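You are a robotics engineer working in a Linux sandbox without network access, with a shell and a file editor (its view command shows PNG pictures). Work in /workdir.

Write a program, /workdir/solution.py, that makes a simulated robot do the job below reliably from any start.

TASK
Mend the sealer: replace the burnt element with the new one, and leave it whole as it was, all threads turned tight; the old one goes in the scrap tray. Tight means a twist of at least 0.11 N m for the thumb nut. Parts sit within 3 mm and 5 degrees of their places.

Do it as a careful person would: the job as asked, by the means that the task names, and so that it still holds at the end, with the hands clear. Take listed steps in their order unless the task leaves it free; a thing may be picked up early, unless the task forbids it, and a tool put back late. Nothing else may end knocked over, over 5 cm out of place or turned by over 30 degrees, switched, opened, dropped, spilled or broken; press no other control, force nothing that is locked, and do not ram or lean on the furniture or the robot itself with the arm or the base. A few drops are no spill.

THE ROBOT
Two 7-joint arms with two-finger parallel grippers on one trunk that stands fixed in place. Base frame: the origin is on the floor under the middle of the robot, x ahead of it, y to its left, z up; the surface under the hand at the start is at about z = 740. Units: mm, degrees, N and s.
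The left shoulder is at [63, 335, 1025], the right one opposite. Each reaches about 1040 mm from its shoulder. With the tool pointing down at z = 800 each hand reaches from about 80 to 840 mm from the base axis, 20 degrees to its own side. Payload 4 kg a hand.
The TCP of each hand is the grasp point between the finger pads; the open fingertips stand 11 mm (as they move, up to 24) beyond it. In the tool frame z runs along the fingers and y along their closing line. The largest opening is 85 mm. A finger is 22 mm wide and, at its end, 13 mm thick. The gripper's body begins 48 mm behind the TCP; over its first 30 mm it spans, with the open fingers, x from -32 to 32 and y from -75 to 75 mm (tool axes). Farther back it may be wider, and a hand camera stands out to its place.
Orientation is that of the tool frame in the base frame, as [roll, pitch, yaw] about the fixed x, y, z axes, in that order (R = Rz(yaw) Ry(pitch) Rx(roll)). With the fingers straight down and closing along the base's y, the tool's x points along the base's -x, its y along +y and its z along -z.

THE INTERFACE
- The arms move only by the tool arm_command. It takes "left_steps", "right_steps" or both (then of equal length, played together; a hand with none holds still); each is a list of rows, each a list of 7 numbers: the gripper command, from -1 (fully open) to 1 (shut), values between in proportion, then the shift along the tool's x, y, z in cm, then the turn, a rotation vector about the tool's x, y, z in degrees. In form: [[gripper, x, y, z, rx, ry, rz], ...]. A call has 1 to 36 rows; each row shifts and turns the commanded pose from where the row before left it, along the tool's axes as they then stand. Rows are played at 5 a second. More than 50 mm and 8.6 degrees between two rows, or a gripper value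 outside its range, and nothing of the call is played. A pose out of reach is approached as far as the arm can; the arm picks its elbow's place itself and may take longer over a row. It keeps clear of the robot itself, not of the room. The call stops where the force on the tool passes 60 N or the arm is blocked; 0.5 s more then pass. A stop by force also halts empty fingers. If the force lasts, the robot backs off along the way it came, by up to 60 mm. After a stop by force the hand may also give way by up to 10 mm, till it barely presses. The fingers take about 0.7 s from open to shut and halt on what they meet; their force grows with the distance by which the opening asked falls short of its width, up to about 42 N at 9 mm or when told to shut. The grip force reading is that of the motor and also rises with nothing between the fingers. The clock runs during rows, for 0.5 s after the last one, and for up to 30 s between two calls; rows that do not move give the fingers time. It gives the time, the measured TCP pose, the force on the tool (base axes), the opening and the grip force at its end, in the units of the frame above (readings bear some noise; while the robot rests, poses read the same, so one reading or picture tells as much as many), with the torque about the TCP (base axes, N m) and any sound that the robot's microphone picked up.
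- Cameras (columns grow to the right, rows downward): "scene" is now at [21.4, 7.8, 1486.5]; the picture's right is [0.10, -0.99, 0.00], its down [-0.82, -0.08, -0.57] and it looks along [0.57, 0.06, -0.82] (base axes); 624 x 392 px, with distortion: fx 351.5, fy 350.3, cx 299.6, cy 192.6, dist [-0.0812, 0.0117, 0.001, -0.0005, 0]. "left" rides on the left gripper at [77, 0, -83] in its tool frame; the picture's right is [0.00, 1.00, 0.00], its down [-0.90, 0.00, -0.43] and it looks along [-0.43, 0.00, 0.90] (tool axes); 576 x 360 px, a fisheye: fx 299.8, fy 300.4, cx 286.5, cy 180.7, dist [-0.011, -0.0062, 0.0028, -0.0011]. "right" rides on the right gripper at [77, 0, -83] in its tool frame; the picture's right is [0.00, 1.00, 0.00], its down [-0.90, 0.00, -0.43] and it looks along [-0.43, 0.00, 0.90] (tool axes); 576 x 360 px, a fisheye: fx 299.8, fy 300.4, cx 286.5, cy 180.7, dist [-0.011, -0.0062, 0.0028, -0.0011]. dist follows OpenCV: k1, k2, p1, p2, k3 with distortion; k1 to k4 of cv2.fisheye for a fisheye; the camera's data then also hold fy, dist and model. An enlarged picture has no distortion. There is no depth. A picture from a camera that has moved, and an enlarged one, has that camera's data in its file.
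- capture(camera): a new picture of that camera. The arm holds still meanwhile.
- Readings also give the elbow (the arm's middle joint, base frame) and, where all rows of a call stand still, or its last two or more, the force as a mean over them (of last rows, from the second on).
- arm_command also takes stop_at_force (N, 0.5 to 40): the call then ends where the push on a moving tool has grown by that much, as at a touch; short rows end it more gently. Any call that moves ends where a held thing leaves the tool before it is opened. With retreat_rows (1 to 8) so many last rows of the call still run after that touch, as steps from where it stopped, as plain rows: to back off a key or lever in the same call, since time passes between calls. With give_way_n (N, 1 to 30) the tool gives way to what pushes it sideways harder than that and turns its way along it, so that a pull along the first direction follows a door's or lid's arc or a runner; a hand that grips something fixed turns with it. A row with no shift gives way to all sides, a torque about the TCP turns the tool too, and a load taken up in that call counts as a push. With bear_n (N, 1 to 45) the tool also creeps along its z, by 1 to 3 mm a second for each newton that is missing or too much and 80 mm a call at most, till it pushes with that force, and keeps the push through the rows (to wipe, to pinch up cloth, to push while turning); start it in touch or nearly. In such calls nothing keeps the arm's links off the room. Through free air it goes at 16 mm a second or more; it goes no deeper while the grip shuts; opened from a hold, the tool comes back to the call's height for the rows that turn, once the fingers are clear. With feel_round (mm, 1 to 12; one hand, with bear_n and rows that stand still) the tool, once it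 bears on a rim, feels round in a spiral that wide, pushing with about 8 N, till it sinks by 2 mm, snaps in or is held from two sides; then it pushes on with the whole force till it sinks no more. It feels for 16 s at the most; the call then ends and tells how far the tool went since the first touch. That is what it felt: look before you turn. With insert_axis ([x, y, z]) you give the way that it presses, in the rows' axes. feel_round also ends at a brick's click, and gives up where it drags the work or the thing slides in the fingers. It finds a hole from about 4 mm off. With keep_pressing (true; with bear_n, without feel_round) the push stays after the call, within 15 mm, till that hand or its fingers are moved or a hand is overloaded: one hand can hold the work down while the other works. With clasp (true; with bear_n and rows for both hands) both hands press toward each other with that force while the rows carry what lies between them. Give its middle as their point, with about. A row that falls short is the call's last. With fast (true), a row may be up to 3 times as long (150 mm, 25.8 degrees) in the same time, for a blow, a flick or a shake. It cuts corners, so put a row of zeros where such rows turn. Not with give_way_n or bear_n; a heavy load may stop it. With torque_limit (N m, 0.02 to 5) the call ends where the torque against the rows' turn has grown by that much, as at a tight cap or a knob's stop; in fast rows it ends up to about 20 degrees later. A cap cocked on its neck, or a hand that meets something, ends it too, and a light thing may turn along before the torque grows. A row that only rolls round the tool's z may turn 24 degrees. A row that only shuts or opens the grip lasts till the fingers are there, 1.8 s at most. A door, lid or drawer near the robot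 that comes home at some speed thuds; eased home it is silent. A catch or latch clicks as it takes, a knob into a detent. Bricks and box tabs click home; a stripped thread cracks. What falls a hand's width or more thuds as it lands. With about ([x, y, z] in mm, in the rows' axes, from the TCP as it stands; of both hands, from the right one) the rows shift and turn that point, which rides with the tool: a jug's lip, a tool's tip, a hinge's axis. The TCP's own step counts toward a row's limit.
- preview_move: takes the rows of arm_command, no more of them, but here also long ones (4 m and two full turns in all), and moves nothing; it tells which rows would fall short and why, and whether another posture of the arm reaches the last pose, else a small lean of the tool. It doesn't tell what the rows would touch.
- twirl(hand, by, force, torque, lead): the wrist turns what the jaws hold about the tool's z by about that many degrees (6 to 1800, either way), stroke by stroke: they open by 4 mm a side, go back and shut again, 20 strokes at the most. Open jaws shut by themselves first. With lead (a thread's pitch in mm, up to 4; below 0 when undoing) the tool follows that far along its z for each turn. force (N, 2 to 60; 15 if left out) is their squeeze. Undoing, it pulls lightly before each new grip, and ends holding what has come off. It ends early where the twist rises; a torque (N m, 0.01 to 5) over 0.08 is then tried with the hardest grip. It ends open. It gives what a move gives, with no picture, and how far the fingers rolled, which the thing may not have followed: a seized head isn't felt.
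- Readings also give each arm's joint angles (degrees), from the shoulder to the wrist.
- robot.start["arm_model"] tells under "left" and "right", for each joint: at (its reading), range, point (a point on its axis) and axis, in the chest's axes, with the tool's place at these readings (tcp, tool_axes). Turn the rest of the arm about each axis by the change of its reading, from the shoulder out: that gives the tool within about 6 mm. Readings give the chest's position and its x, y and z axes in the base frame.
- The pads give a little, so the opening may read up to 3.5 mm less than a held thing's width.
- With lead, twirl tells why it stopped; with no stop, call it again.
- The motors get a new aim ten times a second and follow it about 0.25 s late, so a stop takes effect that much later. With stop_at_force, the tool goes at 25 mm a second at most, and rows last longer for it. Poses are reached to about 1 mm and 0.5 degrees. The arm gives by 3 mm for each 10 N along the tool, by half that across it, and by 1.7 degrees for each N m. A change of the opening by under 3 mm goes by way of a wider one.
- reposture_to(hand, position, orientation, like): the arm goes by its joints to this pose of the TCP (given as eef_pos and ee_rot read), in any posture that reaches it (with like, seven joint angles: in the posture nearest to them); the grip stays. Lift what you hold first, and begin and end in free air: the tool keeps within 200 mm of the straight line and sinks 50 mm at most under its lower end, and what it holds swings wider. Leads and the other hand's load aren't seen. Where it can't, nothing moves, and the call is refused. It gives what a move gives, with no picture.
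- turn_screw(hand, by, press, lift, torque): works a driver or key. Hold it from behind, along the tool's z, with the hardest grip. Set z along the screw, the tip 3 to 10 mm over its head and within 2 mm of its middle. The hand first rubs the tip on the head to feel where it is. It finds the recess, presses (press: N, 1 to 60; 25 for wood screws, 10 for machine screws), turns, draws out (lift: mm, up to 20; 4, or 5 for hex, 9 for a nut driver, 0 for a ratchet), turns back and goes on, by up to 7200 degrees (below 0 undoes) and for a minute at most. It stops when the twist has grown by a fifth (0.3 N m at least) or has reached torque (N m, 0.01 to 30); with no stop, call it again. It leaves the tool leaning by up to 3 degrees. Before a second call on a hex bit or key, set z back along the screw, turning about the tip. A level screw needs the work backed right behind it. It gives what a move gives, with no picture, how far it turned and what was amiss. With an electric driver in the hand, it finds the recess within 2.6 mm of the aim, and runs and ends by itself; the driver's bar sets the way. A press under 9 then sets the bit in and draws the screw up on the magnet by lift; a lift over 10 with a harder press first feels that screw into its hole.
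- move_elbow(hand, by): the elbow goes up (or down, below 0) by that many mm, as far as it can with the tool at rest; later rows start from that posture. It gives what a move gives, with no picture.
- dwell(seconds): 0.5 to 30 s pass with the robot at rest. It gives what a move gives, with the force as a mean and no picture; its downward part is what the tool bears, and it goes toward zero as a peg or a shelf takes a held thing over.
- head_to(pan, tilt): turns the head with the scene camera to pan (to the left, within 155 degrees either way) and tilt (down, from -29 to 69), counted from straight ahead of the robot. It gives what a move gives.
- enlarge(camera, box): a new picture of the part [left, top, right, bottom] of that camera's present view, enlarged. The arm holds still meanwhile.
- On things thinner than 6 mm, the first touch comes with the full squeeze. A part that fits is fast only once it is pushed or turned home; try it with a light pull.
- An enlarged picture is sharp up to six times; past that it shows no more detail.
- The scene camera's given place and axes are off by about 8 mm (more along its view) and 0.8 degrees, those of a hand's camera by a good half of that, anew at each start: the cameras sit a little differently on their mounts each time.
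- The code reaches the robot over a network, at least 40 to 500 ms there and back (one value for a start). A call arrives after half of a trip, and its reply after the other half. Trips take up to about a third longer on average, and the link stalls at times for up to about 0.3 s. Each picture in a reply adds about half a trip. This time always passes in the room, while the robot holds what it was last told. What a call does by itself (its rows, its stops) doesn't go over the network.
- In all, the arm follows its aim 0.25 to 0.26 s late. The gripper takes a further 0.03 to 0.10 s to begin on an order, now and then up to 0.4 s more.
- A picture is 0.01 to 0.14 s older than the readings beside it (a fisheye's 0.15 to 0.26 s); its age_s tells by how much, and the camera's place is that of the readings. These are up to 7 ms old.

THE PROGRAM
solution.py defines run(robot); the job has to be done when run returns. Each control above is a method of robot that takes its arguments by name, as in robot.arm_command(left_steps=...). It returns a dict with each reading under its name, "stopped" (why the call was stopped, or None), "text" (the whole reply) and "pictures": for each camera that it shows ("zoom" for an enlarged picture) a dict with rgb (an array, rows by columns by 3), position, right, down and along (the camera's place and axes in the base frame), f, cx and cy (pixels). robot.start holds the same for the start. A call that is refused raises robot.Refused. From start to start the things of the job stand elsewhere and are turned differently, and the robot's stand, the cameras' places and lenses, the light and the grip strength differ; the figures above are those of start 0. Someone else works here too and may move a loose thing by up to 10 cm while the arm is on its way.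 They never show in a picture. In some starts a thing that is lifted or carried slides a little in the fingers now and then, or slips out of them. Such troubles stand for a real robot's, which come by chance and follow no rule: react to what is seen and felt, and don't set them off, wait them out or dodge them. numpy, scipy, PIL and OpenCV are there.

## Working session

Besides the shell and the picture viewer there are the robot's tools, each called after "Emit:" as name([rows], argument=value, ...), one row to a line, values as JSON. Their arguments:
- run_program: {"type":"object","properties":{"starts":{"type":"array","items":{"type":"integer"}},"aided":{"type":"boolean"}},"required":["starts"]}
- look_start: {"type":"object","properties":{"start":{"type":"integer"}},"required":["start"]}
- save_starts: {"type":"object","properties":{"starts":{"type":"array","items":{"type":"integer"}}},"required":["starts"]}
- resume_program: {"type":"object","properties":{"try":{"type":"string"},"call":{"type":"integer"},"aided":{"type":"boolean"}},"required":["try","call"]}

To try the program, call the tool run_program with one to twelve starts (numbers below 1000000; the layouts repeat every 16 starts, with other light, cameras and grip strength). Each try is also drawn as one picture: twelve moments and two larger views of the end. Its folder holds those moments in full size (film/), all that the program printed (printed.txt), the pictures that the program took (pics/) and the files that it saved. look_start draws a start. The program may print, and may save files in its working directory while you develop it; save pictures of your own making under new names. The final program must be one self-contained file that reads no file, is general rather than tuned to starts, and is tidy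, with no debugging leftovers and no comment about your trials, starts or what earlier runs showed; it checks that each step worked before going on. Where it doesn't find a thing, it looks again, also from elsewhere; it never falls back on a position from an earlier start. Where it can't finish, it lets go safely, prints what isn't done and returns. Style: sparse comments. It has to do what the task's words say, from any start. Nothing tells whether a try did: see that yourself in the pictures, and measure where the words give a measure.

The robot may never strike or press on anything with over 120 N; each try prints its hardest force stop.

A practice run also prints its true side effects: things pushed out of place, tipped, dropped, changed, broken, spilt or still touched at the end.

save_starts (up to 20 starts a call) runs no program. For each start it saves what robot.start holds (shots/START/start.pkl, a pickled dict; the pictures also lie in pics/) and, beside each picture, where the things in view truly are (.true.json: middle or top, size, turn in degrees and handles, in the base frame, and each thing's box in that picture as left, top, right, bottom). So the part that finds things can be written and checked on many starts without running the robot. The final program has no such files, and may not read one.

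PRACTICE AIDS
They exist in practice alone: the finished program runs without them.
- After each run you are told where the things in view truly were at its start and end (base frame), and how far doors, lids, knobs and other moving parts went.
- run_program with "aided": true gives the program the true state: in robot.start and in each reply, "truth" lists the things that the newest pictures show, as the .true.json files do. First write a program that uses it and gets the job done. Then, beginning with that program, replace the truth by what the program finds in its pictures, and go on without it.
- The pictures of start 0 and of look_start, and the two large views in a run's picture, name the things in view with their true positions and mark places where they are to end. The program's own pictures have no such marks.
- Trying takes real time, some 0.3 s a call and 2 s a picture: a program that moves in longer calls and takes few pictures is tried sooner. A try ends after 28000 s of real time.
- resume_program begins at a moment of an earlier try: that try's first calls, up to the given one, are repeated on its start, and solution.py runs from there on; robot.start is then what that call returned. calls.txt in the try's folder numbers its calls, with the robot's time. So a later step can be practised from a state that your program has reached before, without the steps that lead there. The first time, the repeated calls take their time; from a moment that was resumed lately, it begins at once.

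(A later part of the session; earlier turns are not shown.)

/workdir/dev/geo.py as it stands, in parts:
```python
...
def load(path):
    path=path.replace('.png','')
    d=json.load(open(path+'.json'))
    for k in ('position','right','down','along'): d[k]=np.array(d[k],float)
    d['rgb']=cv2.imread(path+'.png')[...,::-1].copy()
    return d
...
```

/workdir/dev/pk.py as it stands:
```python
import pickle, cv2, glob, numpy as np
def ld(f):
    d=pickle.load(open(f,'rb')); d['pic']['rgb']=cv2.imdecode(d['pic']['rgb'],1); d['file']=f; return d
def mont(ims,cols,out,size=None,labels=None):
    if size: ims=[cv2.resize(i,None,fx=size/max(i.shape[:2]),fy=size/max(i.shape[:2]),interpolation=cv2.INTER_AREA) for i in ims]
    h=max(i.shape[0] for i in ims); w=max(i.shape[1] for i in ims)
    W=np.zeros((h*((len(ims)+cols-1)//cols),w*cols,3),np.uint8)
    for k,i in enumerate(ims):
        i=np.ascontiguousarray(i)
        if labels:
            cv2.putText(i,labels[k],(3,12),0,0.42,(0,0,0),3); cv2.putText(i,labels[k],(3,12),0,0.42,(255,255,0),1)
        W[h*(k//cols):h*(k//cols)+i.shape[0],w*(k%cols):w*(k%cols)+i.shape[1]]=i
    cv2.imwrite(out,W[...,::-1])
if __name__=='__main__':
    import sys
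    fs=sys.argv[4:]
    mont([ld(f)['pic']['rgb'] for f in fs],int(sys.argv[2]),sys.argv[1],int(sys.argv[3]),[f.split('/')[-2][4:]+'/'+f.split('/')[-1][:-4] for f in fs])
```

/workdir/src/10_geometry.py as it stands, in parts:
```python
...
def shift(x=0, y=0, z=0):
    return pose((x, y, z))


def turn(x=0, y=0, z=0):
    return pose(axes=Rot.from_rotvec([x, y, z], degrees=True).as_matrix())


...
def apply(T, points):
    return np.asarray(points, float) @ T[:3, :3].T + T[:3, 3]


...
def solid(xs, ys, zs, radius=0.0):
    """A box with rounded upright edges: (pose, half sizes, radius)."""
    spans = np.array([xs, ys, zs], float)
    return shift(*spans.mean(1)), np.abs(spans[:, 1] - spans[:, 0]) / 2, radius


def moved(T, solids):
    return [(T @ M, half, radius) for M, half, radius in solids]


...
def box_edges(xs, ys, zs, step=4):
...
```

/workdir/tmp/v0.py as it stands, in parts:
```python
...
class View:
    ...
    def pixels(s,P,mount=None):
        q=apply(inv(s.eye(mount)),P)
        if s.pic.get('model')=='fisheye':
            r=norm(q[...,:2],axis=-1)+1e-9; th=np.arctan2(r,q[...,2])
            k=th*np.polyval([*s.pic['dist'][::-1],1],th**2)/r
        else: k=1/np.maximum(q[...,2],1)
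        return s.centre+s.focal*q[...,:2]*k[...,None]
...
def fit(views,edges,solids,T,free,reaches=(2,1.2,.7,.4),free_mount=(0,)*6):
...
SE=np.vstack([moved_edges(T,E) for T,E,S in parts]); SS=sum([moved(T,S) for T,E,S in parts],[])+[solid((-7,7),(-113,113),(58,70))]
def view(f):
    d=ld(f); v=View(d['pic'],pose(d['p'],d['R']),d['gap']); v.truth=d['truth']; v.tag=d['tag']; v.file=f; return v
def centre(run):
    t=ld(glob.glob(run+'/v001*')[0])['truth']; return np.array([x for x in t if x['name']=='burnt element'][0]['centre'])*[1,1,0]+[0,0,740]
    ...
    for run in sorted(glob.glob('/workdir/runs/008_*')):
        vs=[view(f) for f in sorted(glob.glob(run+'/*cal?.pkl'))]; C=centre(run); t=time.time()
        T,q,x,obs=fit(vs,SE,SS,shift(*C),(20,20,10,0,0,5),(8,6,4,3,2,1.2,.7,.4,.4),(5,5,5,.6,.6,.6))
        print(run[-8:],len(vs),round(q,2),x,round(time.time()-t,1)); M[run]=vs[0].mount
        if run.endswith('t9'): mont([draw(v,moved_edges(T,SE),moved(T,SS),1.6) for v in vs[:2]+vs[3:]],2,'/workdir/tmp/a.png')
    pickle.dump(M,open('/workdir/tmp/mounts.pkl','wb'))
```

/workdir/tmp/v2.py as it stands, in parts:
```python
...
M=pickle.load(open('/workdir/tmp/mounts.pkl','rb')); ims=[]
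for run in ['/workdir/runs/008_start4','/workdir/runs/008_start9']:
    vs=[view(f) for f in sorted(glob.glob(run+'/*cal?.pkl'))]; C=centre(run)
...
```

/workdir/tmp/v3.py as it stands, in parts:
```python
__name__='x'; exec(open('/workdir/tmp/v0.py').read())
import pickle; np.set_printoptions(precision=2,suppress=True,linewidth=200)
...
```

```bash
cd /workdir; head -45 runs/010_start5/log.txt | cut -c1-700; echo; grep -A26 -m1 '^grip' runs/010_start8/log.txt | cut -c1-100; tail -4 runs/010_start8/log.txt; tail -4 runs/010_start5/log.txt; grep -c crack runs/010*/log.txt; sed -n 6,11p runs/010_start8/log.txt; cat runs/010_start5/printed.txt
```

```text
{'stopped': None, 'text': 'every row is in reach', 'every row is in reach': '', 'truth': [{'name': 'new element', 'centre': [435.0, 225.0, 756.0], 'size': [226.0, 14.0, 4.0], 'yaw': -90.0, 'tilt': 0, 'foot_top_z': [754.0, 758.0]}, {'name': 'element cover', 'centre': [622.0, 40.0, 805.0], 'size': [156.0, 46.0, 15.0], 'yaw': -90.0, 'tilt': 0, 'foot_top_z': [798.0, 813.0]}, {'name': 'thumb nut', 'centre': [634.0, 144.0, 818.0], 'size': [19.0, 19.0, 15.0], 'yaw': -90.0, 'tilt': 0, 'foot_top_z': [810.0, 825.0]}, {'name': 'cover clip', 'centre': [609.0, 90.0, 810.0], 'size': [16.0, 16.0, 18.0], 'yaw': -90.0, 'tilt': 0, 'foot_top_z': [801.0, 819.0]}, {'name': 'thumb nut', 'centre': [634.0, -64.0, 8
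{'stopped': None, 'text': 'right hand would fall short: row 1, 2 (row 1: joint 6 at its end (1 is at the shoulder); short by 58.0 mm and 0.0 degrees; no clear posture reaches the last pose from here)', 'right hand would fall short': 'row 1, 2 (row 1: joint 6 at its end (1 is at the shoulder); short by 58.0 mm and 0.0 degrees; no clear posture reaches the last pose from here)', 'truth': [{'name': 'new element', 'centre': [435.0, 225.0, 756.0], 'size': [226.0, 14.0, 4.0], 'yaw': -90.0, 'tilt': 0, 'foot_top_z': [754.0, 758.0]}, {'name': 'element cover', 'centre': [622.0, 40.0, 805.0], 'size': [156.0, 46.0, 15.0], 'yaw': -90.0, 'tilt': 0, 'foot_top_z': [798.0, 813.0]}, {'name': 'thumb nut', 'cen
{'stopped': None, 'text': 'every row is in reach', 'every row is in reach': '', 'truth': [{'name': 'new element', 'centre': [435.0, 225.0, 756.0], 'size': [226.0, 14.0, 4.0], 'yaw': -90.0, 'tilt': 0, 'foot_top_z': [754.0, 758.0]}, {'name': 'element cover', 'centre': [622.0, 40.0, 805.0], 'size': [156.0, 46.0, 15.0], 'yaw': -90.0, 'tilt': 0, 'foot_top_z': [798.0, 813.0]}, {'name': 'thumb nut', 'centre': [634.0, 144.0, 818.0], 'size': [19.0, 19.0, 15.0], 'yaw': -90.0, 'tilt': 0, 'foot_top_z': [810.0, 825.0]}, {'name': 'cover clip', 'centre': [609.0, 90.0, 810.0], 'size': [16.0, 16.0, 18.0], 'yaw': -90.0, 'tilt': 0, 'foot_top_z': [801.0, 819.0]}, {'name': 'thumb nut', 'centre': [634.0, -64.0, 8
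{'stopped': None, 'text': 'right hand would fall short: row 1, 2 (row 1: joint 6, 7 at its end (1 is at the shoulder); short by 1.0 mm and 83.0 degrees; another posture of the arm reaches the last pose)', 'right hand would fall short': 'row 1, 2 (row 1: joint 6, 7 at its end (1 is at the shoulder); short by 1.0 mm and 83.0 degrees; another posture of the arm reaches the last pose)', 'truth': [{'name': 'new element', 'centre': [435.0, 225.0, 756.0], 'size': [226.0, 14.0, 4.0], 'yaw': -90.0, 'tilt': 0, 'foot_top_z': [754.0, 758.0]}, {'name': 'element cover', 'centre': [622.0, 40.0, 805.0], 'size': [156.0, 46.0, 15.0], 'yaw': -90.0, 'tilt': 0, 'foot_top_z': [798.0, 813.0]}, {'name': 'thumb nut'
{'stopped': None, 'text': 'every row is in reach', 'every row is in reach': '', 'truth': [{'name': 'new element', 'centre': [435.0, 225.0, 756.0], 'size': [226.0, 14.0, 4.0], 'yaw': -90.0, 'tilt': 0, 'foot_top_z': [754.0, 758.0]}, {'name': 'element cover', 'centre': [622.0, 40.0, 805.0], 'size': [156.0, 46.0, 15.0], 'yaw': -90.0, 'tilt': 0, 'foot_top_z': [798.0, 813.0]}, {'name': 'thumb nut', 'centre': [634.0, 144.0, 818.0], 'size': [19.0, 19.0, 15.0], 'yaw': -90.0, 'tilt': 0, 'foot_top_z': [810.0, 825.0]}, {'name': 'cover clip', 'centre': [609.0, 90.0, 810.0], 'size': [16.0, 16.0, 18.0], 'yaw': -90.0, 'tilt': 0, 'foot_top_z': [801.0, 819.0]}, {'name': 'thumb nut', 'centre': [634.0, -64.0, 8
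[616.2 114.9 901.8] 19.5
[616.2 114.9 901.9] [-179.9, 0.4, -90.0] 20.7 [ 0.03  0.02 -0.01] [-0.4  0.3 -0.4]
[616.2 114.9 901.8] [-179.9, 0.4, -90.0] 22.0 [-0.01 -0.01  0.02] [-0.6 -0.2  0. ]
[616.2 115.  901.8] [-179.9, 0.4, -90.0] 23.4 [ 0.01  0.   -0.02] [-0.1 -0.4  0. ]
[616.2 114.9 901.8] [-179.9, 0.4, -90.0] 24.7 [ 0.   -0.01 -0.02] [-0.3 -0.3 -0.2]
[616.2 114.9 901.9] [-179.9, 0.4, -90.0] 25.9 [ 0.   -0.03 -0.01] [-0.4  0.6 -0.1]
t: 25.9
left_eef_pos: [150.1, 560.8, 1150.7]
left_ee_rot: [179.9, 0.0, -100.1]
left_force: [-0.6, -0.5, 1.0]
left_mean force: [0.3, 0.15, 0.04]
left_wrist_torque: [-0.02, 0.02, -0.02]
left_finger_gap: 85.2
left_grip_force: 0.0
left_joint angles: [23.9, -29.5, 51.5, 96.6, 23.1, 101.9, 128.7]
left_elbow: [-121.7, 418.6, 1394.3]
right_eef_pos: [616.2, 114.9, 901.9]
right_ee_rot: [-179.9, 0.4, -90.0]
right_force: [-0.4, 0.6, -0.1]
right_mean force: [-0.05, -0.16, -0.22]
right_wrist_torque: [0.0, -0.03, -0.01]
right_finger_gap: 32.7
right_grip_force: 0.0
right_joint angles: [39.0, 73.8, 22.4, 2.9, -22.4, 103.3, -128.0]
right_elbow: [377.7, -79.2, 1138.7]
chest position: [-0.0, 0.0, 1024.9]
chest axes: [[1.0, 0.0, 0.0], [0.0, 1.0, 0.0], [0.0, 0.0, 1.0]]
head pan, tilt: [10.5, 52.5]
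[624.4 -80.7 899.8] 28.4
[624.2 -80.2 899.9] [-179.9, -0.1, -90.0] 31.2 [0.01 0.02 0.02] [0.2 0.4 0.8]
[624.3 -80.2 899.9] [-179.9, -0.1, -90.0] 34.0 [ 0.01 -0.01  0.01] [ 0.8 -0.6  0.1]
[624.2 -80.2 899.9] [-179.9, -0.1, -90.0] 36.7 [ 0.01 -0.01  0.01] [ 0.1 -0.3 -0.5]
grip [ 0.02  0.   -0.05] [ 0.   0.4 -0.2] 18.2
0 0 -68.9 -0.01 [-1.5 -0.1  0.7] 17.6 38.8 False
0 1 -74.9 0.1 [-0.7 -0.6 -0.1] 17.6 39.3 False
0 2 -81.0 0.11 [-0.5  0.   0.7] 17.6 38.8 False
0 3 -87.0 0.06 [-3.4 -0.6  0.7] 17.6 38.8 False
0 4 -92.9 0.1 [-0.5  0.1  0. ] 17.6 39.6 False
0 5 -98.9 0.08 [ 1.6  0.4 -0.1] 17.8 39.1 False
0 6 -104.6 0.2 [0.7 0.6 0.8] 17.8 38.8 False

grip [ 0.01 -0.01 -0.05] [-0.8  0.5  0.5] 18.1
0 0 -68.8 0.02 [-0.6  0.2 -0.5] 17.6 41.5 False
0 1 -74.9 0.06 [-0.7 -1.1  1.2] 17.6 42.0 False
0 2 -80.7 0.04 [-0.5 -1.6  0.3] 17.6 42.4 False
0 3 -86.8 0.06 [ 0.3 -0.3  0.7] 17.6 41.4 False
0 4 -92.9 0.09 [ 0.9 -0.6  0.4] 17.6 41.7 False
0 5 -98.5 0.14 [-0.6 -0.6  0.7] 17.6 41.7 False
0 6 -104.7 0.25 [-3.6 -0.5  1.7] 18.2 42.2 False
0 7 -110.4 0.17 [-2.8 -1.8  0.7] 18.2 41.4 False
0 8 -116.5 0.1 [-3.3 -0.1 -0.2] 18.3 41.9 False
grip [-0.12  0.01 -0.02] [ 0.3 -0.4 -0.3] 17.9
1 0 -68.5 0.08 [ 0.9  0.2 -1.7] 18.1 42.0 False
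1 1 -74.6 0.27 [ 2.9  2.6 -3.4] 18.0 42.0 False
1 2 -80.7 0.04 [ 0.7  0.7 -0.9] 18.8 41.3 False
1 3 -86.5 0.19 [ 0.5  0.1 -0.2] 18.8 41.6 False
1 4 -92.9 -0.05 [2.9 0.8 0.8] 18.8 42.2 False
1 5 -98.8 0.01 [ 2.5  1.  -0.6] 18.8 41.5 False
1 6 -105.2 -0.1 [ 4.   0.5 -0.2] 18.2 42.1 False
1 7 -110.8 0.07 [ 2.4 -0.6  0.2] 17.6 41.9 False
1 8 -116.4 0.24 [3.2 0.4 0.3] 18.0 41.7 False
grip [ 0.05 -0.05 -0.05] [-1.3  0.4  0. ] 17.9
2 0 -68.7 0.16 [ 1.  -0.1  0.9] 17.7 41.0 False
2 1 -74.5 0.27 [ 0.9 -0.8  3. ] 17.9 41.6 False
2 2 -80.7 0.17 [0.  0.5 0. ] 18.4 41.4 False
2 3 -86.8 0.13 [ 0.1  0.1 -0.2] 18.8 42.0 False
2 4 -92.6 0.16 [-0.8  1.3  0.8] 18.8 42.1 False
2 5 -98.9 -0.07 [-0.3 -1.   0.6] 18.8 41.7 False
6 5 -98.6 0.18 [ 0.1  2.8 -0.3] 18.6 41.6 False
6 6 -104.8 0.13 [-0.8 -1.   1.1] 18.6 41.5 False
6 7 -110.8 -0.12 [0.1 0.2 0.4] 18.3 41.9 False
6 8 -117.2 -0.1 [-3.7  0.7  3.7] 18.0 41.3 False
6 5 -98.9 0.06 [-0.4  0.9  0.4] 18.7 38.8 False
6 6 -105.0 -0.02 [ 2.6  0.6 -1.2] 18.0 39.1 False
6 7 -111.2 -0.07 [-0.4  0.7 -1.2] 18.0 38.8 False
6 8 -116.6 0.12 [-0.6  0.2 -0.3] 17.6 38.6 False
runs/010_start5/log.txt:0
runs/010_start8/log.txt:0
[534.   42.5 901.8] 18.7
[534.   42.2 901.9] [-179.8, -0.1, -90.2] 19.8 [0.   0.01 0.02] [ 0.1 -0.3  0.5]
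[534.   42.2 901.7] [-179.8, -0.1, -90.2] 21.0 [-0.03  0.01  0.02] [0.1 0.  0.3]
[534.   42.2 901.8] [-179.8, -0.1, -90.2] 22.1 [-0.01  0.01  0.  ] [ 0.1 -0.5  0.4]
[534.   42.2 901.8] [-179.8, -0.1, -90.2] 23.3 [ 0.01 -0.01  0.03] [-0.5 -0.1  0.1]
[534.   42.2 901.8] [-179.8, -0.1, -90.2] 24.5 [-0.01 -0.03  0.01] [ 1.1  0.3 -0.9]
REACH t 19.5 [616.2 114.9 901.8] [-179.9, 0.4, -90.0] F [0.2 0.8 0. ] Tz 0.01 gap 32.7 gf 0.0 j7 -128.0 ['right hand out of reach, approached as far as the arm can: r']
```

```bash
cd /workdir; cat > tmp/v4.py <<'E'
__name__='x'; exec(open('/workdir/tmp/v0.py').read())
import pickle; np.set_printoptions(precision=2,suppress=True,linewidth=200)
M=pickle.load(open('/workdir/tmp/mounts.pkl','rb')); run='/workdir/runs/008_start9'
vs=[view(f) for f in sorted(glob.glob(run+'/*cal?.pkl'))]; C=centre(run)
for v in vs: v.mount=M[run]
T,q,x,obs=fit(vs,SE,SS,shift(*C),(20,20,10,0,0,5),(2,1.2,.7,.4))
def V(n): v=view(glob.glob(run+'/'+n+'*.pkl')[0]); v.mount=M[run]; return v
def ortho(v,xs,ys,z,k,tick=10):
    X,Y=np.meshgrid(np.arange(*xs,1/k),np.arange(*ys,1/k),indexing='ij'); P=apply(T,np.dstack([X,Y,X*0+z]))
    im=cv2.remap(v.pic['rgb'],v.pixels(P).astype(np.float32),None,cv2.INTER_CUBIC)
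    for x in range(-400,400,tick):
        if xs[0]<x<xs[1]: r=int((x-xs[0])*k); im[r,:12]=255; cv2.putText(im,str(x),(14,r+4),0,.35,(255,255,0))
    for y in range(-400,400,tick):
        if ys[0]<y<ys[1]: c=int((y-ys[0])*k); im[:12,c]=255; cv2.putText(im,str(y),(c-10,24),0,.35,(255,255,0))
    return im
def wire(v,boxes,k):
    im=cv2.resize(v.pic['rgb'],None,fx=k,fy=k,interpolation=cv2.INTER_CUBIC)
    for Mx,h,r in boxes:
        E=box_edges(*[(-a,a) for a in h],step=3); u=(v.pixels(apply(T@Mx,E[:,:3]))+.5)*k
        for p in u: cv2.circle(im,tuple(p.astype(int)),1,(255,0,255),-1)
    return im
B=[solid((-38,16),(-140,140),(0,58)),solid((-62,-38),(-140,140),(0,45)),solid((-17,17),(128,160),(58,88))]+moved(shift(0,140,90)@turn(-24,0,0),[solid((-14,14),(-3,22),(-10,290))])
ims=[ortho(V('v045'),(-15,15),(-122,-62),70,10,5),ortho(V('v019'),(-45,20),(-90,-30),73+32,10,5),ortho(V('v040'),(-230,-170),(60,160),18,6)]
mont(ims,3,'tmp/a.png')
mont([wire(V('v003'),B,1),wire(V('v004'),B,1),wire(V('v006'),B,1),wire(V('v001'),B,2)[:576,500:1076],wire(V('v039'),B,2)[:576,:576],wire(V('v063'),B,1)],3,'tmp/b.png')
E
python tmp/v4.py
```

```text
(no output)
```

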